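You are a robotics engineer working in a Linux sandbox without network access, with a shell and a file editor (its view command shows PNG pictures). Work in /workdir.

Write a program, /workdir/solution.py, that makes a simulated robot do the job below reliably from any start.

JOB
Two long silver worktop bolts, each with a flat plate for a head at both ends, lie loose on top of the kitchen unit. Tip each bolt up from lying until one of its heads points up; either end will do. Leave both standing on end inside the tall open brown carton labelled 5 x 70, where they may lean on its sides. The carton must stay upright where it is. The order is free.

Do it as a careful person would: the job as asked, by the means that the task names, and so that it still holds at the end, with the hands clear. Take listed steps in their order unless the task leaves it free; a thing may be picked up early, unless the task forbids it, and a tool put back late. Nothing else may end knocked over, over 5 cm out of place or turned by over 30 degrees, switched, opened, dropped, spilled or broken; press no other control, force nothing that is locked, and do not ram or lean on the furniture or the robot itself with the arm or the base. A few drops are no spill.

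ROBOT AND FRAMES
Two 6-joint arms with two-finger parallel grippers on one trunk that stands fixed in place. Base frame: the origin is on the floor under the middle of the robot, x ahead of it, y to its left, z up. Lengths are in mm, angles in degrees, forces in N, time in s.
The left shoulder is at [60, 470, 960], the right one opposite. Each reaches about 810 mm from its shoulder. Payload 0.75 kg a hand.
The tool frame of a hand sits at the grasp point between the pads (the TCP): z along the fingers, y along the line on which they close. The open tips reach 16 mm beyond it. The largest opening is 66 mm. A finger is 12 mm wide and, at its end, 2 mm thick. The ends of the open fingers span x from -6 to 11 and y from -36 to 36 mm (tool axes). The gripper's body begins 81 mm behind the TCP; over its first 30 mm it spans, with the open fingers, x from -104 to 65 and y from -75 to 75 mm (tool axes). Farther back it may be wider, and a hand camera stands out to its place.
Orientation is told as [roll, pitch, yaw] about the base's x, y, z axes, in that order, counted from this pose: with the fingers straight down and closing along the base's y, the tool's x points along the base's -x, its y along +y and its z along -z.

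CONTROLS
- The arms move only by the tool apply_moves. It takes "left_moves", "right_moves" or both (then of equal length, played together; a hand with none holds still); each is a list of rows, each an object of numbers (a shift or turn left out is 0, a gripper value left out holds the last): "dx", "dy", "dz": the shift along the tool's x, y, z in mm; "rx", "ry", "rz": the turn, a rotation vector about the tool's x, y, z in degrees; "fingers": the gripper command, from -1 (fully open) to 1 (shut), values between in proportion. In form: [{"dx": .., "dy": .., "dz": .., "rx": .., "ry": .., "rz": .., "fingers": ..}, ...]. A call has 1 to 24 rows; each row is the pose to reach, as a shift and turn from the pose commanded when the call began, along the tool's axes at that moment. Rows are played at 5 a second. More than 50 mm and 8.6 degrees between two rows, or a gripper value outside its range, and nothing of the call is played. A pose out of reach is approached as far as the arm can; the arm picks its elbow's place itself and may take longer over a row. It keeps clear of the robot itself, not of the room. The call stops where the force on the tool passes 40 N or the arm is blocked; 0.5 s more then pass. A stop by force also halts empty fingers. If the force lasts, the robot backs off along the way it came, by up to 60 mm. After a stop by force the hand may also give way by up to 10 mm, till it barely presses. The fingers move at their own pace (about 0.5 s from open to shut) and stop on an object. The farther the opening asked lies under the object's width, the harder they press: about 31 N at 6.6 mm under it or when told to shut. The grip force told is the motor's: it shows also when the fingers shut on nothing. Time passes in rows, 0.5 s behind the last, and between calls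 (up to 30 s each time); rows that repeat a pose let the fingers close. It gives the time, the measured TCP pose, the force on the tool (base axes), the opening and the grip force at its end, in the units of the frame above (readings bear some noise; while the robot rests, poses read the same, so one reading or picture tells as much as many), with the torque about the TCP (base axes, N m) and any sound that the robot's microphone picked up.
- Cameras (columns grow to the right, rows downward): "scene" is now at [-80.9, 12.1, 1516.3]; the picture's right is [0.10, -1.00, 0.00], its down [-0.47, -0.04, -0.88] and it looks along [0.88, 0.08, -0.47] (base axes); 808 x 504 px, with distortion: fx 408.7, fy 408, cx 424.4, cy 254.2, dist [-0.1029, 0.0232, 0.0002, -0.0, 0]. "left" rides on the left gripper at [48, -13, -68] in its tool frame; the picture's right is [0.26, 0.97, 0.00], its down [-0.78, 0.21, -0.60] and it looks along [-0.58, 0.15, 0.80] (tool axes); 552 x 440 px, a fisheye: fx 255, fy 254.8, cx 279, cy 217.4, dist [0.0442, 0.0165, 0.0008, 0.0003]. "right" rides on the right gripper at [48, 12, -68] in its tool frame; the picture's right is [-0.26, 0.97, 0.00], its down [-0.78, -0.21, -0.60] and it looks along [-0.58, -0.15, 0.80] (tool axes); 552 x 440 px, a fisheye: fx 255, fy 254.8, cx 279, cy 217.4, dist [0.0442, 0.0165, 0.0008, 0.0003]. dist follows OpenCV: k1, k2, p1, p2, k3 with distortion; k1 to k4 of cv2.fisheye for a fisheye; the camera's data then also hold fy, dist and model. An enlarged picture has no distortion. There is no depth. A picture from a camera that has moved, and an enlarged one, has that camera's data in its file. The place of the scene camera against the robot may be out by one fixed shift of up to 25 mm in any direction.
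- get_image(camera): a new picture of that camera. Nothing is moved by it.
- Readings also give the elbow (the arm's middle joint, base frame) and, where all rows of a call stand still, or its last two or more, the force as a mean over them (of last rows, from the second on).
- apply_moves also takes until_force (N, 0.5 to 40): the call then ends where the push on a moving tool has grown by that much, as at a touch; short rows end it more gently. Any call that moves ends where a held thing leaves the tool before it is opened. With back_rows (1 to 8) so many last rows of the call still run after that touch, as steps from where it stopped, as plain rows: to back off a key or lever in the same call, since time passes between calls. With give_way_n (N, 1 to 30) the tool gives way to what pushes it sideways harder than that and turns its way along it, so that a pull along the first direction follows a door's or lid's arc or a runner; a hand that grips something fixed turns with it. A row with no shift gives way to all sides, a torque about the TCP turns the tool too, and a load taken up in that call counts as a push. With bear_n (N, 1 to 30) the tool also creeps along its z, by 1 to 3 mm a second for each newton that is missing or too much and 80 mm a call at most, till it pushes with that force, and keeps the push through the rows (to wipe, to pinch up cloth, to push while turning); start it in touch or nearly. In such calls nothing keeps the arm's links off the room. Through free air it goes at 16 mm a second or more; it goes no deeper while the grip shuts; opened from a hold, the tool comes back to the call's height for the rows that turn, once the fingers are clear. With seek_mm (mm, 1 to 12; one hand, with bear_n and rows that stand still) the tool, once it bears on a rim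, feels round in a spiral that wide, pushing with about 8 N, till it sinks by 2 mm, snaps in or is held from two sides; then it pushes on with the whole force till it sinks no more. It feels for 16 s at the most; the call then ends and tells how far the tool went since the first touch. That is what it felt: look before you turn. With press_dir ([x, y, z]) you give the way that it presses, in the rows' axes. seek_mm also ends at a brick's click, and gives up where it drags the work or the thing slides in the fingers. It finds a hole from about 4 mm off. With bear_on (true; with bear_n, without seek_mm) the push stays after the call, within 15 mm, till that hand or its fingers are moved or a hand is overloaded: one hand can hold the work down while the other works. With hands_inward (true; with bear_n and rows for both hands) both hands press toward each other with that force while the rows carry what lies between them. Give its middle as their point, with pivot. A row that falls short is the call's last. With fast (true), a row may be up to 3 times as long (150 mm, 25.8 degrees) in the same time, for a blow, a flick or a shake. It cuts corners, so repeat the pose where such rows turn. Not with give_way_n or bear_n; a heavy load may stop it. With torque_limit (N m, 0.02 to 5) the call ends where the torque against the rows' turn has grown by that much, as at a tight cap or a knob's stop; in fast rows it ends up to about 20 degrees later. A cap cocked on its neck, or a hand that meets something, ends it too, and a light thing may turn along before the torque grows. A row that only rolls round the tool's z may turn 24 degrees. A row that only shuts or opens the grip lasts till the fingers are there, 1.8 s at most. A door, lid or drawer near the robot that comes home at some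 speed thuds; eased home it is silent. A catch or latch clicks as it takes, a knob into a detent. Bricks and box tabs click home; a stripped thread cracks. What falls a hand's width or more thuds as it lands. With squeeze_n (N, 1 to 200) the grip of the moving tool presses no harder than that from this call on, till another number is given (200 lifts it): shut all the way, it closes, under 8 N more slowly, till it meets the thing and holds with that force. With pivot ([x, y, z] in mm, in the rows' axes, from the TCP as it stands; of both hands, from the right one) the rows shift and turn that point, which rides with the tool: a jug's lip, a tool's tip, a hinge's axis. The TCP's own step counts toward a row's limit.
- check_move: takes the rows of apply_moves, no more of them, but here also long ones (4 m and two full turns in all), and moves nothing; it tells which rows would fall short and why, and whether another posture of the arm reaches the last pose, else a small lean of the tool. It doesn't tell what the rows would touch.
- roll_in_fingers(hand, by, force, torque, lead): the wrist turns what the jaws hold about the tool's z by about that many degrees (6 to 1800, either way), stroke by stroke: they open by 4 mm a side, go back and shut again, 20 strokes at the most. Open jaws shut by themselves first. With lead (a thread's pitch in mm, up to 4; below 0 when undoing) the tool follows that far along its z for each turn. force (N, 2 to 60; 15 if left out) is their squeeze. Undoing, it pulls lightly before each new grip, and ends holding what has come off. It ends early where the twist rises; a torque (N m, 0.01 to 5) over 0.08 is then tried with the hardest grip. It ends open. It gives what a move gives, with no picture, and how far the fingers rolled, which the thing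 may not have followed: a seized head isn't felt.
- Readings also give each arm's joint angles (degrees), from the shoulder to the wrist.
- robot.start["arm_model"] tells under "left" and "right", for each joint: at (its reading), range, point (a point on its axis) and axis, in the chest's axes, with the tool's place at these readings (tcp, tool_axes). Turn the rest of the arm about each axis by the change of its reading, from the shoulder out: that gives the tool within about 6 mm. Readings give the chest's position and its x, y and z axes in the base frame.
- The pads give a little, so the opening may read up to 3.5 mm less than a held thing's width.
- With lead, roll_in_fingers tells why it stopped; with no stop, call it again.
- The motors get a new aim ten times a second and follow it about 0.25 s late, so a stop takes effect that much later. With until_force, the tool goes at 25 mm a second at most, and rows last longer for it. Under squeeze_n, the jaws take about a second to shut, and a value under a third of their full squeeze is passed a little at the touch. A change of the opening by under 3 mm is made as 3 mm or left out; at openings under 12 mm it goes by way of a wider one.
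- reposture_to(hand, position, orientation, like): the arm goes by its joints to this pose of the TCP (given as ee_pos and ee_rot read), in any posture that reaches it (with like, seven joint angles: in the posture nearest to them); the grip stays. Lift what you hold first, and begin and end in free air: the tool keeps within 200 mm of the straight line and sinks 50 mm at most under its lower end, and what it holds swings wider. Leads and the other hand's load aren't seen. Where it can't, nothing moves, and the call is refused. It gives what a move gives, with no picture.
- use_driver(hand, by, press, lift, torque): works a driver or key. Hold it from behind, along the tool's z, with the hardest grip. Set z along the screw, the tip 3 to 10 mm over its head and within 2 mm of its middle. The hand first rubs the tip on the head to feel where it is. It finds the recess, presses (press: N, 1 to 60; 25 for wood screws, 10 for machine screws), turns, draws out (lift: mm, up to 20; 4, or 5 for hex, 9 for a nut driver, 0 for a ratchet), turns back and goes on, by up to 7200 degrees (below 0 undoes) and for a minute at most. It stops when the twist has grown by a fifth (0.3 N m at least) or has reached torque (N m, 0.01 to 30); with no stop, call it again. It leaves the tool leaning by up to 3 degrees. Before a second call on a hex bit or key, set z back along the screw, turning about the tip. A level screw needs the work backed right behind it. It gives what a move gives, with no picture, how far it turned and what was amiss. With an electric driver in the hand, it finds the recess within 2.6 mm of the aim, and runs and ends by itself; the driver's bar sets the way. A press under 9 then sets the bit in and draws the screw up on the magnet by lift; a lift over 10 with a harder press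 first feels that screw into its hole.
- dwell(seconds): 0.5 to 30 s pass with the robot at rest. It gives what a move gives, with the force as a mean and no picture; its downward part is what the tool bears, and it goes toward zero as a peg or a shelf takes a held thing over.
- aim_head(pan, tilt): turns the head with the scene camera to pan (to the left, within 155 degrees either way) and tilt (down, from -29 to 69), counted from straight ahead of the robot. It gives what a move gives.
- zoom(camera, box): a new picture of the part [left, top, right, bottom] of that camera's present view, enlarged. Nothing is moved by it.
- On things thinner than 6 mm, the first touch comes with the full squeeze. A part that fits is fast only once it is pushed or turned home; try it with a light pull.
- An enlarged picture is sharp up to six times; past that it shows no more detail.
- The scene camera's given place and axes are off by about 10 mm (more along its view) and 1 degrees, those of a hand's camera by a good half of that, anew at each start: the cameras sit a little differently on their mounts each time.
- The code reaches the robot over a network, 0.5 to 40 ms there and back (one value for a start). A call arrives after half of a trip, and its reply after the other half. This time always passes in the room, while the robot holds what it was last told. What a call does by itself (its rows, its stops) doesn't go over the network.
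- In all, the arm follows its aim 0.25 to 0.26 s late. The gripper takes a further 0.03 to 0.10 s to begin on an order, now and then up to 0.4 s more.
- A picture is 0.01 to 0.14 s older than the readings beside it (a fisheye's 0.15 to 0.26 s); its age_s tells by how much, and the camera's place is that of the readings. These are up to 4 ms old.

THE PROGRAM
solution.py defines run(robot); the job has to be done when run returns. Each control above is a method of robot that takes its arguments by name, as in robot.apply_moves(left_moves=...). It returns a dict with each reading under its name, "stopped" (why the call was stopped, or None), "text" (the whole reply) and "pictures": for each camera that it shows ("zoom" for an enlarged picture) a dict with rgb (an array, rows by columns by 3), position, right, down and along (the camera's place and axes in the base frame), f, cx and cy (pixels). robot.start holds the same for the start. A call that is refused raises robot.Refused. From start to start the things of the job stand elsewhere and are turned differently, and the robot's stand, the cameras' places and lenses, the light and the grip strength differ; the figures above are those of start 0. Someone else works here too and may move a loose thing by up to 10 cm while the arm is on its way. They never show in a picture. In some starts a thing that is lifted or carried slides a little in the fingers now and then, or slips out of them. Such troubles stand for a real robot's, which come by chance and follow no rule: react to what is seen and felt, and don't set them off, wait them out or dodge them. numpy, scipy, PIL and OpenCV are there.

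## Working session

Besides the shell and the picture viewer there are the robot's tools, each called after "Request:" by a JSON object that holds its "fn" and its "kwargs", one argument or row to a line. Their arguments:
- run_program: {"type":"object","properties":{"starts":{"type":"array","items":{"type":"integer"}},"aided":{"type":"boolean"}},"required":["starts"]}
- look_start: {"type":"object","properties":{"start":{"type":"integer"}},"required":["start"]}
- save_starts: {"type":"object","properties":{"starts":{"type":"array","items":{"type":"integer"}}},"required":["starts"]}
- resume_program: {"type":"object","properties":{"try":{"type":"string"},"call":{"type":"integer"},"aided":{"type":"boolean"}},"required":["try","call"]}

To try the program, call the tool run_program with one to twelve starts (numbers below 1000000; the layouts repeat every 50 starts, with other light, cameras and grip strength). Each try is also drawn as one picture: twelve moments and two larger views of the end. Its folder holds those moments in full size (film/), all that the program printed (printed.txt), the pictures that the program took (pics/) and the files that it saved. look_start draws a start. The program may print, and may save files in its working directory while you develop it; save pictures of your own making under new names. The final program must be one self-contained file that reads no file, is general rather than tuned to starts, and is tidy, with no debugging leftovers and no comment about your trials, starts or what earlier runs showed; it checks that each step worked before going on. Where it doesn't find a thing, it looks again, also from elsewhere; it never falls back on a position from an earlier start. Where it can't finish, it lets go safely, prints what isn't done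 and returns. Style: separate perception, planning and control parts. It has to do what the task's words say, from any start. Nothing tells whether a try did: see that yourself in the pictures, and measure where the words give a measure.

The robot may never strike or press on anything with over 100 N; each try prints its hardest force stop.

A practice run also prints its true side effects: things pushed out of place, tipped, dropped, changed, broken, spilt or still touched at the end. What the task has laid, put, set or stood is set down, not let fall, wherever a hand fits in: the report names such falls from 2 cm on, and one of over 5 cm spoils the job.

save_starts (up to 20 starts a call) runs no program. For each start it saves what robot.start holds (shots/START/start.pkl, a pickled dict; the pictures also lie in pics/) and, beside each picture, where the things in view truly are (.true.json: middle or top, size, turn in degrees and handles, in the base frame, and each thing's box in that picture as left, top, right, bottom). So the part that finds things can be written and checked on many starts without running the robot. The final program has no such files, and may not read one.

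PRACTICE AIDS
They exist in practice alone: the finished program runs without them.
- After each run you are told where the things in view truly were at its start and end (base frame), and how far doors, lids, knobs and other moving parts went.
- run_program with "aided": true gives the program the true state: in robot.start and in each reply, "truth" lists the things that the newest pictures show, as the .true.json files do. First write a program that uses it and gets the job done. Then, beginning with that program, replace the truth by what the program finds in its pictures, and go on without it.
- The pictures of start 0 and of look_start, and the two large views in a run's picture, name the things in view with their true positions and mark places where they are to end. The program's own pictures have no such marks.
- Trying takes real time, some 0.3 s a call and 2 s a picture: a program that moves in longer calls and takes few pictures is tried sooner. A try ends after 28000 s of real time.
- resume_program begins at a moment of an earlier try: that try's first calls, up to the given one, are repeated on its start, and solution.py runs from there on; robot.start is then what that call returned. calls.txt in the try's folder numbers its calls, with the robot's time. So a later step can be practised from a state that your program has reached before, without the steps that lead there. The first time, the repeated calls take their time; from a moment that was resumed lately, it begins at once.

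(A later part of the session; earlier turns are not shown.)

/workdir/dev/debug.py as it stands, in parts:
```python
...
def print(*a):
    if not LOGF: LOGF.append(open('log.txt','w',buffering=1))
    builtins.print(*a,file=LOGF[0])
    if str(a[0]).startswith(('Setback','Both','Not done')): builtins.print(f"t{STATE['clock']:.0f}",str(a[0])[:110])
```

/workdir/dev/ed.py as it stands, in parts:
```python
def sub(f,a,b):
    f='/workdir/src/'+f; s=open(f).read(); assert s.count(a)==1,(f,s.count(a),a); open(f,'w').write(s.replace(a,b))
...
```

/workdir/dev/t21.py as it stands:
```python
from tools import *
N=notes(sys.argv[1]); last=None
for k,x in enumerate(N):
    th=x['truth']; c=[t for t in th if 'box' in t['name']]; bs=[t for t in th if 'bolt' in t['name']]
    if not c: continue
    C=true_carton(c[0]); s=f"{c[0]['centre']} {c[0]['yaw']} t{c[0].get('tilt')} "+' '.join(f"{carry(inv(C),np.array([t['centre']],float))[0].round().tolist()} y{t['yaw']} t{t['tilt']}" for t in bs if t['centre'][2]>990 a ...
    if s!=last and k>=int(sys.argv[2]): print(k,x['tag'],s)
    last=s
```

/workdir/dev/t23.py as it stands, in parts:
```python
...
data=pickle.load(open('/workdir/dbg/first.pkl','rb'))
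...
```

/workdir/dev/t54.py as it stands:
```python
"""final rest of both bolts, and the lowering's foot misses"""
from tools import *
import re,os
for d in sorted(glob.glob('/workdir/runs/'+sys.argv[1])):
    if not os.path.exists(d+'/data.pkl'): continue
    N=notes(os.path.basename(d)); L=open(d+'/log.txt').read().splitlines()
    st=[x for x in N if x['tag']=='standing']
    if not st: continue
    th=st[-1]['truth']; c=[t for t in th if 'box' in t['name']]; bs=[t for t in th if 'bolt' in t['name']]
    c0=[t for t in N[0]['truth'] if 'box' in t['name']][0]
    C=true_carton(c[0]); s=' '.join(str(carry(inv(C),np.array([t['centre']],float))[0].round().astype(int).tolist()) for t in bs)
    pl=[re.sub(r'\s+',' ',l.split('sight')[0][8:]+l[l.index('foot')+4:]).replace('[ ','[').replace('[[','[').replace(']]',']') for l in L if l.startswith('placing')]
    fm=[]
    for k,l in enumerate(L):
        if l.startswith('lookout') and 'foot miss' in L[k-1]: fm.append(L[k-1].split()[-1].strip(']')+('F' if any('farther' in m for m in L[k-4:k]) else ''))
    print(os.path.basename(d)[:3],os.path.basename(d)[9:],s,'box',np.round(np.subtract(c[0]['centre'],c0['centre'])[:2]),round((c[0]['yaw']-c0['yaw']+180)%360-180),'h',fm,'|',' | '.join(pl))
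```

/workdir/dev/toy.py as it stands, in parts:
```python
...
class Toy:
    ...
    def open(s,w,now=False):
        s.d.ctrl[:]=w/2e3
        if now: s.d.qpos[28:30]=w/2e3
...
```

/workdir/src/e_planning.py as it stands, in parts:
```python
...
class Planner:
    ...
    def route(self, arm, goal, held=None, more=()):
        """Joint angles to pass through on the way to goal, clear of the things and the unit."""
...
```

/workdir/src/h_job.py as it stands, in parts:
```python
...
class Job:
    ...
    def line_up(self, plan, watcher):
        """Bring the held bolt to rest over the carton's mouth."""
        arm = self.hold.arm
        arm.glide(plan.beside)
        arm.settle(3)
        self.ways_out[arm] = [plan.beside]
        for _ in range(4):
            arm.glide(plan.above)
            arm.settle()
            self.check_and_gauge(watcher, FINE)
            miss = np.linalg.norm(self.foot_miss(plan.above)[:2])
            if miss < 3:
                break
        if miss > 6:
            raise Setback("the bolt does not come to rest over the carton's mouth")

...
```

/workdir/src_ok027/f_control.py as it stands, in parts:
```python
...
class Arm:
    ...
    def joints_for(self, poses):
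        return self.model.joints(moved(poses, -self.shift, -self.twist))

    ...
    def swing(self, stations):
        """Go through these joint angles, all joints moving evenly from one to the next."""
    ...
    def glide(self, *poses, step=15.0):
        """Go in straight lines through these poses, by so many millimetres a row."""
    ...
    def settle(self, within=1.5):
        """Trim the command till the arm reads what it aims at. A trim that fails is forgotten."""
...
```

```bash
cd /workdir/dev; python t54.py '028_*' 2>&1 | cut -c1-220; python t21.py 028_start220 0 | tail -40 | cut -c1-200
```

```text
028 210 [19, 2, 76] [-16, -13, 76] box [0. 0.] 0 h ['0.2', ''] | -0.3 [10.7 -5.3 1.5] up [7.4 10.7 134.4] | -0.29 [-16.3 -6.1 3. ] up [-0. -0. 135.]
028 211 [24, -6, 76] [4, -9, 76] box [0. 0.] 0 h ['1.3', '-5.4F'] | -1.32 [15.4 4.2 4.5] up [7.4 -10.7 134.4] | -1.68 [-11.3 9.9 6. ] up [11.6 -10.9 134.1] | -1.66 [-11.3 9.9 6. ] up [11.6 -10.9 134.1] | -1.66 [-11.3 9.9
028 212 [22, -5, 76] [-15, -6, 76] box [0. 0.] 0 h ['2.1', '1.4'] | -0.24 [13.3 5. 1.5] up [7.4 -10.7 134.4] | -0.32 [-15.9 -6.6 1.5] up [0. 0. 135.]
028 213 [0, 7, 76] [-24, -4, 76] box [1. 1.] 0 h ['-0.4', '2.4'] | -0.35 [-16.2 3.9 4.5] up [-7.4 -10.7 134.4] | -0.19 [12.5 0.8 1.5] up [4.4 -6.5 134.8]
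028 214 [-26, -7, 77] [23, -9, 77] box [0. 1.] 0 h ['', '2.5'] | -0.16 [16.8 3.6 3. ] up [7.4 -10.7 134.4] | -0.56 [-19.2 -0.4 1.5] up [-4.4 -6.5 134.8]
028 215 [-21, -5, 77] [21, -4, 76] box [ 0. -1.] 0 h ['-1.7', '1.6'] | -0.31 [12.4 5.2 3. ] up [7.4 -10.7 134.4] | -0.21 [-15.7 0.8 1.5] up [-4.4 -6.5 134.8]
028 216 [-15, 1, 76] [19, -3, 76] box [0. 0.] 0 h ['-0.1', '2.5F'] | -0.19 [12.1 5.3 1.5] up [7.4 -10.7 134.4] | -0.29 [-20. -5.6 1.5] up [-0. 0. 135.]
028 217 [22, -4, 75] [0, -7, 73] box [0. 0.] 0 h ['-1.2', '-3.6F'] | -0.93 [16.3 3.9 3. ] up [7.4 -10.7 134.4] | -1.03 [-19. 15.7 6. ] up [5.4 -16.1 133.9]
028 218 [-18, -7, 76] [-16, -453, -377] box [0. 0.] 0 h ['-0.6'] | -0.34 [-9.7 5.1 3. ] up [-7.4 -10.7 134.4]
028 219 [14, -13, 76] [-24, -5, 75] box [0. 0.] 0 h ['-0.8', '-0.1F'] | -0.49 [-14.8 4.5 6. ] up [-7.4 -10.7 134.4] | -0.26 [12.1 6.4 1.5] up [8.4 -5. 134.6]
028 220 [-7, 12, 73] [28, -6, 81] box [0. 1.] -1 h ['-1.8', '11.2F'] | -0.18 [15.5 4.2 4.5] up [7.4 -10.7 134.4] | -1.65 [24.1 -10.2 3. ] up [-14.6 1.3 134.2]
028 221 [25, -5, 76] [-20, -9, 76] box [0. 0.] 0 h ['', '1.2'] | -0.43 [17. 3.5 4.5] up [7.4 -10.7 134.4] | -0.19 [-12. 6.2 1.5] up [-3.5 -5.6 134.8]
0 carton [449.0, -41.0, 1047.0] -103.0 t0 
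11 in hand [449.0, -41.0, 1047.0] -103.0 t0 [83.0, -11.0, 252.0] y-2.0 t91
12 register [449.0, -41.0, 1047.0] -103.0 t0 [83.0, -11.0, 252.0] y-3.0 t91
16 in hand [449.0, -41.0, 1047.0] -103.0 t0 [-1.0, -1.0, 243.0] y10.0 t90
17 register [449.0, -41.0, 1047.0] -103.0 t0 [-0.0, -0.0, 241.0] y-14.0 t90
21 register [449.0, -41.0, 1047.0] -103.0 t0 [-0.0, 5.0, 166.0] y-95.0 t89
25 register [449.0, -41.0, 1047.0] -103.0 t0 [22.0, 1.0, 76.0] y14.0 t93
29 peek [449.0, -40.0, 1047.0] -104.0 t0 [-7.0, -4.0, 72.0] y-81.0 t69
39 in hand [449.0, -40.0, 1047.0] -104.0 t0 [-7.0, -4.0, 72.0] y-81.0 t69 [-103.0, -37.0, 239.0] y-86.0 t102
40 register [449.0, -40.0, 1047.0] -104.0 t0 [-7.0, -4.0, 72.0] y-81.0 t69 [-103.0, -37.0, 238.0] y-86.0 t102
44 in hand [449.0, -40.0, 1047.0] -104.0 t0 [-7.0, -4.0, 72.0] y-81.0 t69 [-24.0, -10.0, 237.0] y-90.0 t107
45 register [449.0, -40.0, 1047.0] -104.0 t0 [-7.0, -4.0, 72.0] y-81.0 t69 [-24.0, -10.0, 237.0] y-89.0 t107
49 register [449.0, -40.0, 1047.0] -104.0 t0 [-7.0, -4.0, 72.0] y-81.0 t69 [-7.0, -7.0, 168.0] y-89.0 t106
53 register [449.0, -40.0, 1047.0] -104.0 t0 [-7.0, -3.0, 72.0] y-80.0 t71 [15.0, -9.0, 89.0] y-93.0 t98
57 peek [449.0, -40.0, 1047.0] -104.0 t0 [-7.0, 12.0, 73.0] y-107.0 t69 [28.0, -6.0, 81.0] y56.0 t83
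```

```bash
cd /workdir/dev; cat > t61.py <<'E'
import pickle,numpy as np,sys
np.set_printoptions(precision=0,suppress=True,linewidth=170)
from tools import *
d=pickle.load(open('/workdir/runs/028_start211/data.pkl','rb'))
for i,(side,path,trim,lead,j) in enumerate(d['log']):
    if side=='left' and 25<i<70: print(i,side,len(path),path[-1])
E
python t61.py; cat t10.py | head -30
```

```text
27 left 20 [ -0.1 -19.2  90.9  -0.  108.8  -0.2]
30 left 18 [ -49.8   30.9   44.3   -7.3   88.9 -132.2]
31 left 6 [ -44.6   25.3   66.2   -9.5   73.9 -124.6]
32 left 3 [ -45.1   27.5   67.5   -9.4   70.5 -124.9]
33 left 1 [ -45.1   27.5   67.5   -9.4   70.5 -124.9]
34 left 1 [ -45.1   27.5   67.5   -9.4   70.5 -124.9]
35 left 1 [ -45.1   27.5   67.5   -9.4   70.5 -124.9]
36 left 4 [ -46.1   30.2   66.7   -9.    69.  -125.7]
37 left 1 [ -46.1   29.8   67.2   -8.7   68.5 -125.8]
38 left 13 [ -49.4   24.9   61.4   -3.    77.9 -145.7]
39 left 26 [ -76.7   12.7   79.6  112.8   28.9 -110.9]
40 left 1 [ -75.6   13.1   78.7  112.7   27.6 -110.7]
45 left 26 [ -44.7   34.7   46.7  -11.9   89.4 -128. ]
46 left 11 [ -44.7   33.9   58.   -12.1   79.2 -125.8]
47 left 1 [ -44.8   34.4   58.1  -12.2   79.  -125.7]
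48 left 6 [ -42.9   32.    47.8  -12.2   91.4 -126.6]
49 left 17 [ -0.1 -19.2  90.9  -0.  108.8  -0.2]
50 left 18 [ -49.8   32.1   42.    -5.3   89.3 -139.1]
51 left 6 [ -46.2   23.9   67.9   -6.8   72.8 -133.6]
52 left 3 [ -46.4   25.9   70.    -6.8   68.5 -133.6]
53 left 4 [ -47.6   29.2   67.8   -5.7   68.2 -135. ]
54 left 1 [ -47.5   29.    68.    -5.6   68.1 -135.1]
55 left 10 [ -48.8   26.3   59.    -4.7   79.9 -137.2]
56 left 25 [ -76.8   12.7   79.9  113.3   29.  -112.2]
57 left 2 [ -73.6   11.2   79.8  112.5   20.5 -110.1]
58 left 1 [ -73.6   11.2   79.8  112.5   20.5 -110.1]
59 left 1 [ -73.6   11.2   79.8  112.5   20.5 -110.1]
60 left 1 [ -73.6   11.2   79.8  112.5   20.5 -110.1]
61 left 6 [-69.7  29.1  54.   90.2  15.  -86.9]
62 left 1 [-69.7  29.1  54.   90.2  15.  -86.9]
63 left 12 [ -68.7   36.    55.1  118.1   16.5 -115.8]
64 left 12 [-66.4  49.3  32.8  31.4  23.5 -33.4]
65 left 7 [-67.3  48.3  35.6  35.7  22.3 -38. ]
66 left 1 [-67.2  49.2  34.7  35.6  22.7 -37.6]
67 left 6 [-68.8  34.6  53.5  45.8  20.1 -48.7]
68 left 29 [ -0.1 -19.2  90.9  -0.  108.8  -0.2]
from tools import *
class R: pass
import os; ALL=os.environ.get('ALL')
def setup(s):
    st=pickle.load(open(f'../shots/{s}/start.pkl','rb')); r=R(); r.start=st
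    tj=json.load(open(glob.glob(f'../shots/{s}/pics/*scene.true.json')[0])); tj=tj if isinstance(tj,list) else tj['things']
    arms=[Arm(r,'left'),Arm(r,'right')]; P=Planner(arms)
    P.carton=true_carton([t for t in tj if 'box' in t['name']][0]); P.lying=[true_bolt(t) for t in tj if 'bolt' in t['name']]
    pan=heading(P.carton[:3,3]-[-87,0,0]); P.head_eyes=np.array([-206.,0,1499])+119*level(pan+np.array([0,-40,40])); P.lenses=Cameras(r,arms).lenses
    P.middle=np.mean([p[0,3] for _,p in P.things()])
    return arms,P
def goto(P,A,pose,held=None):
    q=A.joints_for(pose); a0=A.aim; st=P.route(A,q,held); A.aim=q; A.reading=pose
    d=st[0]-(.8*a0+.2*q); return '~' if np.abs(d).max()>1 else ''
def put(A,pose): A.aim=A.joints_for(pose); A.reading=pose
def lean_in(P,b,end):
    L=inv(P.carton)@b; foot=L[:3,3]-75*end*L[:3,0]; foot[2]=1.5; up=end*L[:3,0]; half=np.abs(L[:3,:3])@PLATE_HALF
    top=np.r_[np.sign(up[:2])*(CARTON_HALF-CARD-half[:2]),135]; new=unit(top-foot); R=rot(np.degrees(np.cross(up,new)))
    return P.carton@make_pose(foot+75*new,R@L[:3,:3])
def sim(arms,P):
    out=[]
    while P.lying:
        t0=time.time(); k=P.next_pick([]); t1=time.time()
        if k is None: out.append('NO PICK'); break
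        A=k.arm; end=k.end; o=f'{A.side[0]}{end:+d} {k.worth:.2f} ({t1-t0:.1f}s)'
        try:
            o+=str(goto(P,A,way_in(k.bolt,end,k.grip)[0])); P.lying=[b for b in P.lying if b is not k.bolt]; up=P.lift(A,k.bolt,k.grip)[-1]; put(A,up); B=up@inv(k.grip); o+=f' lift{(B-k.bolt)[:2,3].round()} h{heading(k.bolt[:3,0])%180:.0f}>{heading(B[:3,0])%180:.0f} out{np.abs(carry(B,BOLT.corners)[:,0]-P.middle).max():.0f} r{clearance(BOLT,up@inv(k.grip),P.things()):.0f}'
            lean=np.degrees(np.arcsin(abs(k.grip[0,2]))); held=inv(stub_grip(end,5*round(lean/5)))
            pl=P.placing(A,held,end); ow=P.worth_by_other(A,end); o+=f' lean{lean:.0f} own {pl.worth:.2f} oth {ow:.2f}'
            if pl.worth<ow:
```

```bash
cd /workdir/dev; cat > e30.py <<'E'
from ed import *
sub('h_job.py','''        arm = self.hold.arm
        arm.glide(plan.beside)
        arm.settle(3)
''','''        arm = self.hold.arm
        arm.swing(self.planner.route(arm, arm.joints_for(plan.beside), self.hold.held))
        arm.settle(3)
''')
E
cat ed.py; PYTHONPATH=. python e30.py; cd ..; grep -n -A4 'def line_up' src/h_job.py; cat src/b_shapes.py src/c_vision.py
```

```text
def sub(f,a,b):
    f='/workdir/src/'+f; s=open(f).read(); assert s.count(a)==1,(f,s.count(a),a); open(f,'w').write(s.replace(a,b))
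def between(f,a,b,new):
    """replace from the start of a up to (not including) b"""
    f='/workdir/src/'+f; s=open(f).read(); assert s.count(a)==1,(f,s.count(a),a); i=s.index(a); j=len(s) if b is None else s.index(b,i+len(a)); open(f,'w').write(s[:i]+new+s[j:])
370:    def line_up(self, plan, watcher):
371-        """Bring the held bolt to rest over the carton's mouth."""
372-        arm = self.hold.arm
373-        arm.swing(self.planner.route(arm, arm.joints_for(plan.beside), self.hold.held))
374-        arm.settle(3)


# ======================================================================================
# The shapes of the things and of the robot
# ======================================================================================

def box_corners(low, high):
    return grid(*zip(low, high))


def box_edges(corners):
    return [(corners[i], corners[i | bit]) for bit in (1, 2, 4) for i in range(8) if not i & bit]


def ring(x, radius, sides):
    """The corners of a regular polygon round the x axis."""
    angle = np.arange(sides) * 2 * np.pi / sides
    return np.c_[np.full(sides, x), radius * np.cos(angle), radius * np.sin(angle)]


def loop(corners):
    return list(zip(corners, np.roll(corners, -1, 0)))


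def along_edges(edges, spacing):
    """Evenly spread points on straight edges, and the edges' directions there."""
    points, tangents = [np.zeros((0, 3))], [np.zeros((0, 3))]
    for a, b in edges:
        count = max(1, round(np.linalg.norm(b - a) / spacing))
        points.append(a + np.outer((np.arange(count) + 0.5) / count, b - a))
        tangents.append(np.tile(unit(b - a), (count, 1)))
    return np.vstack(points), np.vstack(tangents)


class Shape:
    """A thing made of convex solids, with the edges that it shows in a picture.

    Rods are round parts on the x axis, (from, to, radius); their outline depends on the eye.
    """

    def __init__(self, solids, edges=(), rods=(), spacing=4.0):
        self.solids, self.rods, self.spacing = solids, rods, spacing
        self.corners = np.vstack(solids)
        self.length = np.ptp(self.corners, axis=0).max()
        self.planes = [np.unique(ConvexHull(s).equations.round(6), axis=0) for s in solids]
        self.points, self.tangents = along_edges(edges, spacing)
        cores = along_edges([(a * X, b * X) for a, b, _ in rods], spacing)[0]
        self.wire = np.unique(np.vstack([self.points, cores]).round(1), axis=0)

    def distance(self, points):
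        """About how far points (own frame) lie outside the solids."""
        flat = points.reshape(-1, 3).T.astype(np.float32)
        each = [(planes[:, :3] @ flat + planes[:, 3:]).max(0)
                for planes in map(np.float32, self.planes)]
        return np.min(each, 0).reshape(points.shape[:-1])

    def hides(self, points, eye, grow=-0.15):
        """Which points (own frame) the solids, grown by so much, hide from the eye."""
        hidden = np.zeros(points.shape[:-1], bool)
        for planes in self.planes:
            outside = points @ planes[:, :3].T + planes[:, 3] - grow
            rate = (eye - points) @ planes[:, :3].T
            share = -outside / np.where(np.abs(rate) < 1e-9, 1e-9, rate)
            enter = np.where(rate <= -1e-9, share, 0).max(-1)
            leave = np.where(rate > -1e-9, share, 1).min(-1)
            hidden |= np.maximum(enter, 0) < leave
        return hidden

    def outline(self, eye):
        """The edge points that the eye (own frame) sees, and the edges' directions."""
        aside = unit(np.cross(X, eye))
        sides = [(a * X + s * r * aside, b * X + s * r * aside)
                 for a, b, r in self.rods for s in (-1, 1)]
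        points, tangents = along_edges(sides, 2 * self.spacing)
        points, tangents = np.vstack([self.points, points]), np.vstack([self.tangents, tangents])
        seen = ~self.hides(points, eye)
        return points[seen], tangents[seen]


# The bolt's frame: x along the rod toward the nut, y along the plates' long sides.
BOLTS = 2
BOLT_HALF = 75.0
ROD_RADIUS = 3.0
PLATE_X = {1: 55.0, -1: -62.0}
PLATE_HALF = np.array([1.5, 14.7, 7.6])
NUT_END, NUT_RADIUS = 69.0, 5.77
LEDGE_HEIGHT = 22.0     # of a standing bolt's lower plate, at the most
STUB = 64.5             # from here on, at both ends, the rod is free for the fingers

# The carton's frame: z up from the middle of its foot, the label toward -y, the flap at +y.
CARTON_HALF = np.array([40.0, 30.0])
CARTON_HEIGHT = 140.0
CARD = 1.5
FLAP_TOP = np.array([38.0, 205.0])
LABEL = (-32.0, 32.0, 78.5, 134.2)


def stub_middle(end):
    return end * (STUB + BOLT_HALF) / 2 * X


def foot_of(bolt):
    return bolt[:3, 3] - BOLT_HALF * np.sign(bolt[2, 0]) * bolt[:3, 0]


def end_for_end(bolt):
    """The pose of a bolt turned round, with its plates in the same two places."""
    return bolt @ make_pose(sum(PLATE_X.values()) * X, rot(180 * Z))


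def turned_about_stub(bolt, end, turn):
    stub = make_pose(stub_middle(end))
    return moved(bolt @ stub, turn=turn) @ inv(stub)


def bolt_shape():
    plates = [box_corners(x * X - PLATE_HALF, x * X + PLATE_HALF) for x in PLATE_X.values()]
    nut = [ring(x, NUT_RADIUS, 6) for x in (PLATE_X[1] + PLATE_HALF[0], NUT_END)]
    ends = [ring(x, ROD_RADIUS, 8) for x in (-BOLT_HALF, BOLT_HALF)]
    rims = box_edges(plates[0]) + box_edges(plates[1])
    short = [(a, b) for a, b in rims if a[0] != b[0]]     # counted thrice: they fix the width
    edges = rims + 2 * short + list(zip(*nut)) + loop(nut[1]) + loop(ends[0]) + loop(ends[1])
    return Shape(plates + [np.vstack(nut), np.vstack(ends)], edges,
                 [(-BOLT_HALF, BOLT_HALF, ROD_RADIUS)], 3.0)


def ledges_shape():
    """A bolt with its plates drawn out toward -x, so that an overlap tells how far to go aside."""
    blocks = [box_corners((x - 20) * X - PLATE_HALF, x * X + PLATE_HALF) for x in PLATE_X.values()]
    return Shape(blocks + BOLT.solids[-1:], box_edges(blocks[0]) + box_edges(blocks[1]), BOLT.rods)


def plate_shape():
    corners = box_corners(-PLATE_HALF, PLATE_HALF)
    return Shape([corners], box_edges(corners), spacing=1.5)


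def mouth_shape():
    """The carton's rim, in a frame of its own at the middle of the mouth."""
    rims = [np.array([[-w, -d, 0], [w, -d, 0], [w, d, 0], [-w, d, 0]])
            for w, d in (CARTON_HALF, CARTON_HALF - CARD)]
    return Shape([np.vstack([rims[0], rims[0] - 0.1 * Z])], loop(rims[0]) + loop(rims[1]))


def flap_shape():
    (w, d), h, t = CARTON_HALF, CARTON_HEIGHT, CARD
    corners = np.array([[x, y - back, z] for x in (-w, w) for back in (t, 0)
                        for y, z in ((d + t, h), FLAP_TOP)])
    return Shape([corners], box_edges(corners), spacing=7.0)


def carton_shape():
    (w, d), h, t = CARTON_HALF, CARTON_HEIGHT, CARD
    flap = flap_shape().corners
    walls = [box_corners(low, high) for low, high in (
        ([-w, -d, 0], [w, t - d, h]), ([-w, d - t, 0], [w, d, h]), ([-w, -d, 0], [t - w, d, h]),
        ([w - t, -d, 0], [w, d, h]), ([-w, -d, 0], [w, d, t]))]
    left, right, low, high = LABEL
    label = np.array([[left, -d, low], [right, -d, low], [right, -d, high], [left, -d, high]])
    mouth = np.array([[t - w, t - d, h], [w - t, t - d, h], [w - t, d - t, h], [t - w, d - t, h]])
    outside = box_edges(box_corners([-w, -d, 0], [w, d, h]))
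    edges = ([(a, b) for a, b in outside if min(a @ (Y + Z), b @ (Y + Z)) < d + h] + loop(mouth)
             + loop(label) + [(a, b) for a, b in box_edges(flap) if max(a[2], b[2]) > h])
    return Shape(walls + [flap], edges, spacing=7.0)


# Cross sections of a finger in the tool frame: z, then the span in x and outward from the pad.
FINGER = ((16, -2, 8, 0, 1.75), (-20, -14.3, 15, 3.3, 17.8), (-39, -22, 26, 5, 26),
          (-52, -29, 30, 6, 27), (-75, -22, 22, 6, 27))


def finger_corners(opening, sections=FINGER):
    return [np.array([[x, side * (opening / 2 + y), z] for z, x0, x1, y0, y1 in sections
                      for x in (x0, x1) for y in (y0, y1)], float) for side in (-1, 1)]


def fingertips_shape(opening):
    """The straight ends of both fingers, which the hand's own camera sees."""
    tips = finger_corners(opening, FINGER[:2])
    edges = [(a, b) for tip in tips for a, b in box_edges(tip) if max(a[2], b[2]) > 0]
    return Shape(tips, edges, spacing=2.0)


def hand_shape(opening):
    """The gripper in its tool frame: fingers, rail, camera, the mount opposite, and wrist."""
    parts = [box_corners(low, high) for low, high in (
        ([-20, -75, -112], [32, 75, -75]), ([30, -26, -95], [65, 26, -68]),
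        ([-104, -25, -145], [-45, 25, -81]), ([-45, -32, -225], [30, 32, -112]))]
    solids = finger_corners(opening) + parts
    return Shape(solids, [edge for part in parts for edge in box_edges(part)], spacing=30.0)


def forearm_shape():
    """The forearm, with z along it from the elbow and y along the wrist's pitch axis."""
    parts = [box_corners([-28, -42, -105], [28, 42, 20]),
             box_corners([-22, -22, -300], [22, 22, -105])]
    return Shape(parts, [edge for part in parts for edge in box_edges(part)], spacing=30.0)


FULL_OPENING = 66.0
GRIP_OPENING = 22.0     # passes over a stub and meets the face of its plate
BOLT, PLATE = bolt_shape(), plate_shape()
LEDGES = ledges_shape()
CARTON, MOUTH, FLAP = carton_shape(), mouth_shape(), flap_shape()
HAND, OPEN_HAND, FOREARM = hand_shape(GRIP_OPENING), hand_shape(FULL_OPENING), forearm_shape()


# ======================================================================================
# Perception: fitting shapes to the edges in pictures
# ======================================================================================

EDGE_CONTRAST = 1.0     # the step in Lab units per pixel that counts as half an edge
EDGE_BINS = 12          # edge directions that are told apart
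CHROMA = 2.0            # weight of colour against brightness
CHANCE = 0.3            # the share of an outline that meets edges by mere chance
MODEL_ERROR = 0.3       # mm by which a rounded edge may miss the model's
SOFT = 2.5              # changes wider than so many pixels are shading, not edges


class View:
    """A picture, its camera, and the things in it that may hide others."""

    def __init__(self, picture):
        axes = np.column_stack([picture[name] for name in ("right", "down", "along")])
        self.pose = make_pose(picture["position"], Rotation.from_matrix(axes).as_matrix())
        self.focal = np.array([picture["f"], picture.get("fy", picture["f"])])
        self.centre = np.array([picture["cx"], picture["cy"]])
        self.lens = np.array(picture.get("dist", np.zeros(5)), float)
        self.fisheye = picture.get("model") == "fisheye"
        self.rgb = np.asarray(picture["rgb"])
        self.size = np.array(self.rgb.shape[1::-1])
        lab = cv2.cvtColor(self.rgb.astype(np.float32) / 255, cv2.COLOR_RGB2Lab)
        self.lab = cv2.GaussianBlur(lab * np.float32([1, CHROMA, CHROMA]), (0, 0), 0.7)
        self.blockers = []
        self.veiled = np.zeros(self.rgb.shape[:2], np.uint8)
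        self.maps = {}

    @property
    def eye(self):
        return self.pose[:3, 3]

    def project(self, points):
        local = (points - self.eye) @ self.pose[:3, :3]
        k = self.lens
        if self.fisheye:
            aside = np.maximum(np.linalg.norm(local[..., :2], axis=-1, keepdims=True), 1e-9)
            a = np.arctan2(aside, local[..., 2:])
            flat = local[..., :2] / aside * a * np.polyval(np.r_[k[3::-1], 1], a * a)
        else:
            flat = local[..., :2] / np.maximum(local[..., 2:], 1e-3)
            r2 = np.minimum((flat ** 2).sum(-1, keepdims=True), 4.0)
            flat = flat * (1 + r2 * (k[0] + r2 * (k[1] + r2 * k[4])))
        return flat * self.focal + self.centre

    def inside(self, pixels, border=3):
        return ((pixels > border) & (pixels < self.size - 1 - border)).all(-1)

    def scale(self, point):
        """Pixels per millimetre at this point."""
        sight = point - self.eye
        return self.focal[0] / (np.linalg.norm(sight) if self.fisheye else sight @ self.pose[:3, 2])

    def from_above(self, centre, reach, scale):
        """A square of the level plane through centre, redrawn as if looked straight down on."""
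        steps = np.arange(-reach, reach, 1 / scale)
        spots = self.project(centre - steps[:, None, None] * X - steps[:, None] * Y)
        rgb = cv2.remap(self.rgb, spots.astype(np.float32), None, cv2.INTER_CUBIC,
                        borderMode=cv2.BORDER_REPLICATE)
        sight = centre - self.eye
        view = View(dict(rgb=rgb, position=self.eye, right=-Y, down=-X, along=-Z,
                         f=-scale * sight[2], cx=scale * (reach + sight[1]),
                         cy=scale * (reach + sight[0])))
        view.blockers = list(self.blockers)
        view.veiled[~self.inside(spots)] = 1
        return view

    def reframe(self, pose):
        """Move the camera and what blocks it to a frame in which the old one has this pose."""
        self.pose = pose @ self.pose
        self.blockers = [(shape, pose @ place, grow) for shape, place, grow in self.blockers]

    def veil(self, shape, pose):
        """From now on ignore the part of the picture that this thing accounts for."""
        for solid in shape.solids:
            corners = cv2.convexHull(self.project(carry(pose, solid)).round().astype(np.int32))
            cv2.fillConvexPoly(self.veiled, corners, 1)
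            cv2.polylines(self.veiled, [corners], True, 1, round(2 * self.scale(pose[:3, 3])))
        self.maps = {}

    def shows(self, points):
        """Which points are in the picture, and neither hidden nor veiled."""
        pixels = self.project(points)
        columns, rows = np.clip(pixels, 0, self.size - 1).astype(int).T
        return self.inside(pixels) & self.unblocked(points) & (self.veiled[rows, columns] == 0)

    def unblocked(self, points):
        free = np.ones(points.shape[:-1], bool)
        for shape, pose, grow in self.blockers:
            back = inv(pose)
            free &= ~shape.hides(carry(back, points), carry(back, self.eye[None])[0], grow)
        return free

    def outline(self, shape, pose):
        """A thing's edge points (world), their pixels and the edges' normals in the picture."""
        points, tangents = shape.outline(carry(inv(pose), self.eye[None])[0])
        points, tangents = carry(pose, points), tangents @ pose[:3, :3].T
        pixels = self.project(points)
        along = unit(self.project(points + 0.5 * tangents) - pixels)
        return points, pixels, along[:, ::-1] * [-1, 1]

    def colours(self, pixels):
        flat = pixels.reshape(len(pixels), -1, 2).astype(np.float32)
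        found = cv2.remap(self.lab, flat, None, cv2.INTER_LINEAR, borderMode=cv2.BORDER_REPLICATE)
        return found.reshape(pixels.shape[:-1] + (3,))

    def nearest_edges(self, pixels, normals, reach):
        """For each point: how far along its normal an edge of the picture lies, and how clear."""
        span = int(np.ceil(2.5 * reach)) + 6
        steps = np.arange(-span, span + 1.0)
        sideways = np.arange(-4, 5, 2.0)[:, None] * (normals[:, None, ::-1] * [-1, 1])
        spots = (pixels[:, None] + steps[:, None] * normals[:, None])[:, :, None]
        profile = self.colours(spots + sideways[:, None]).mean(2)
        slope = (profile[:, 2:] - profile[:, :-2]) / 2
        sharp = slope - gaussian_filter1d(slope, SOFT, axis=1, mode="nearest")
        slope = np.maximum((sharp * unit(slope)).sum(-1), 0)
        before, peak, after = slope[:, :-2], slope[:, 1:-1], slope[:, 2:]
        place = steps[2:-2] + (after - before) / np.maximum(4 * peak - 2 * (before + after), 1e-6)
        clarity = np.where((peak >= before) & (peak > after),
                           peak ** 2 / (peak ** 2 + EDGE_CONTRAST ** 2), 0)
        merit = clarity * np.exp(-0.5 * (place / reach) ** 2)
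        best = np.arange(len(pixels)), merit.argmax(1)
        return np.where(merit[best] > 0, place[best], 0), merit[best]

    def edge_maps(self, shrink):
        """One shrunk map for each direction, high near the edges that run that way."""
        if shrink not in self.maps:
            detail = self.lab - cv2.GaussianBlur(self.lab, (0, 0), SOFT)
            dx, dy = (cv2.Sobel(detail, -1, *order) / 8 for order in ((1, 0), (0, 1)))
            xx, xy, yy = (cv2.GaussianBlur((a * b).sum(-1), (0, 0), 0.8)
                          for a, b in ((dx, dx), (dx, dy), (dy, dy)))
            usual = np.minimum(cv2.blur(xx + yy, (25, 25)), 30)
            maps = []
            for angle in np.arange(EDGE_BINS) * 2 * np.pi / EDGE_BINS:
                agree = np.maximum((xx - yy) * np.cos(angle) + 2 * xy * np.sin(angle), 0)
                agree *= (agree / (xx + yy + 1e-6)) ** 3 * (1 - self.veiled)
                agree /= xx + yy + EDGE_CONTRAST ** 2 + 0.3 * usual
                agree = cv2.dilate(agree.astype(np.float32), np.ones((shrink | 1,) * 2))
                agree = cv2.GaussianBlur(agree, (0, 0), 0.7 * shrink)[::shrink, ::shrink]
                maps.append(agree - 0.7 * cv2.blur(agree, (15, 15)))
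            self.maps[shrink] = np.array(maps)
        return self.maps[shrink]


def sweep(view, shape, poses, reach, grain, plane=None, keep=6, pivot=np.zeros(3)):
    """Slide each trial pose's outline over the picture, by up to reach, in steps of grain.

    Returns the best unlike poses, best first. They are shifted across the line of sight, or
    within the plane with the given normal, by as much as puts the pivot (a point of the thing)
    where it was found.
    """
    found = []
    for pose in poses:
        origin = carry(pose, pivot[None])[0]
        points, pixels, normals = view.outline(shape, pose)
        scale = view.scale(origin)
        use = view.inside(pixels, -reach * scale / 2)
        if reach < shape.length:
            use &= view.unblocked(points)
        if use.sum() < 20:
            continue
        shrink = max(1, round(grain * scale))
        span = int(reach * scale / shrink) + 1
        cells = np.round(pixels[use] / shrink).astype(int)
        corner = cells.min(0) - span
        maps = view.edge_maps(shrink)
        top = max(0, -corner.min(), *(cells.max(0) + span + 1 - maps.shape[:0:-1]))
        maps = np.pad(maps, ((0, 0), (top, top), (top, top))) if top else maps
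        windows = sliding_window_view(maps, (2 * span + 1,) * 2, (1, 2))
        bins = np.round(np.arctan2(normals[use, 1], normals[use, 0]) * EDGE_BINS / np.pi)
        cells += top - span
        score = windows[bins.astype(int) % EDGE_BINS, cells[:, 1], cells[:, 0]].sum(0)
        score /= np.sqrt(use.sum())
        sight = unit(origin - view.eye)
        normal = sight if plane is None else plane
        ways = np.linalg.svd(normal[None])[2][1:]
        to_ways = np.linalg.inv(view.project(origin + ways) - view.project(origin))
        for _ in range(2):
            row, column = np.unravel_index(score.argmax(), score.shape)
            shift = (np.array([column, row]) - span) * shrink @ to_ways @ ways
            found.append((score[row, column], moved(pose, shift)))
            score[max(0, row - 3):row + 4, max(0, column - 3):column + 4] = -1
    best = []
    for score, pose in sorted(found, key=lambda item: -item[0]):
        if all(np.greater(gap(pose, other), (4 * grain, 8)).any() for other in best):
            best.append(pose)
            if len(best) == keep:
                break
    return best


class Fit:
    """A thing's pose, drawn onto the edges in one or more views, and how well they bear it out.

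    Start is the first guess. The prior is the expected pose; spread tells how far the pivot (a
    point of the thing) may have shifted from there along each axis, and the thing turned.
    """

    def __init__(self, shape, views, start, spread, prior=None, pivot=(0, 0, 0),
                 reaches=(5, 4, 3, 2, 1.5, 1, 1)):
        self.shape, self.views, self.pose = shape, views, start
        pivot = make_pose(pivot)
        prior = (start if prior is None else prior) @ pivot
        stiffness = np.diag(1 / np.square(np.asarray(spread, float)))
        for reach in reaches:
            here = self.pose @ pivot
            slopes, errors, merits = self.match(here[:3, 3], reach)
            weighted = slopes.T * merits / (2 * reach) ** 2
            step = np.linalg.solve(weighted @ slopes + stiffness,
                                   weighted @ errors + stiffness @ offset(prior, here))
            self.pose = moved(here, step[:3], step[3:]) @ inv(pivot)
        merits = self.match(prior[:3, 3], 1.0)[2]
        strain = offset(prior, self.pose @ pivot)
        self.count = len(merits)
        self.score = merits.sum() / (self.count + 10)
        self.support = (merits - CHANCE).sum() - strain @ stiffness @ strain / 2

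    def match(self, centre, reach):
        """For each edge point: how it moves with the pose, how far off its edge is, how clear."""
        slopes, errors, merits = [np.zeros((0, 6))], [[]], [[]]
        for view in self.views:
            points, pixels, normals = view.outline(self.shape, self.pose)
            use = view.shows(points)
            if not use.any():
                continue
            points, pixels, normals = points[use], pixels[use], normals[use]
            coarse = np.clip(MODEL_ERROR * view.scale(centre), 1, 2.5)
            pull = ((view.project(points + 0.1 * np.eye(3)[:, None]) - pixels) * normals).sum(-1)
            pull = pull.T / 0.1 / coarse
            slopes.append(np.c_[pull, np.radians(np.cross(points - centre, pull))])
            error, merit = view.nearest_edges(pixels, normals, reach * coarse)
            errors.append(error / coarse)
            merits.append(merit)
        return np.vstack(slopes), np.concatenate(errors), np.concatenate(merits)
```

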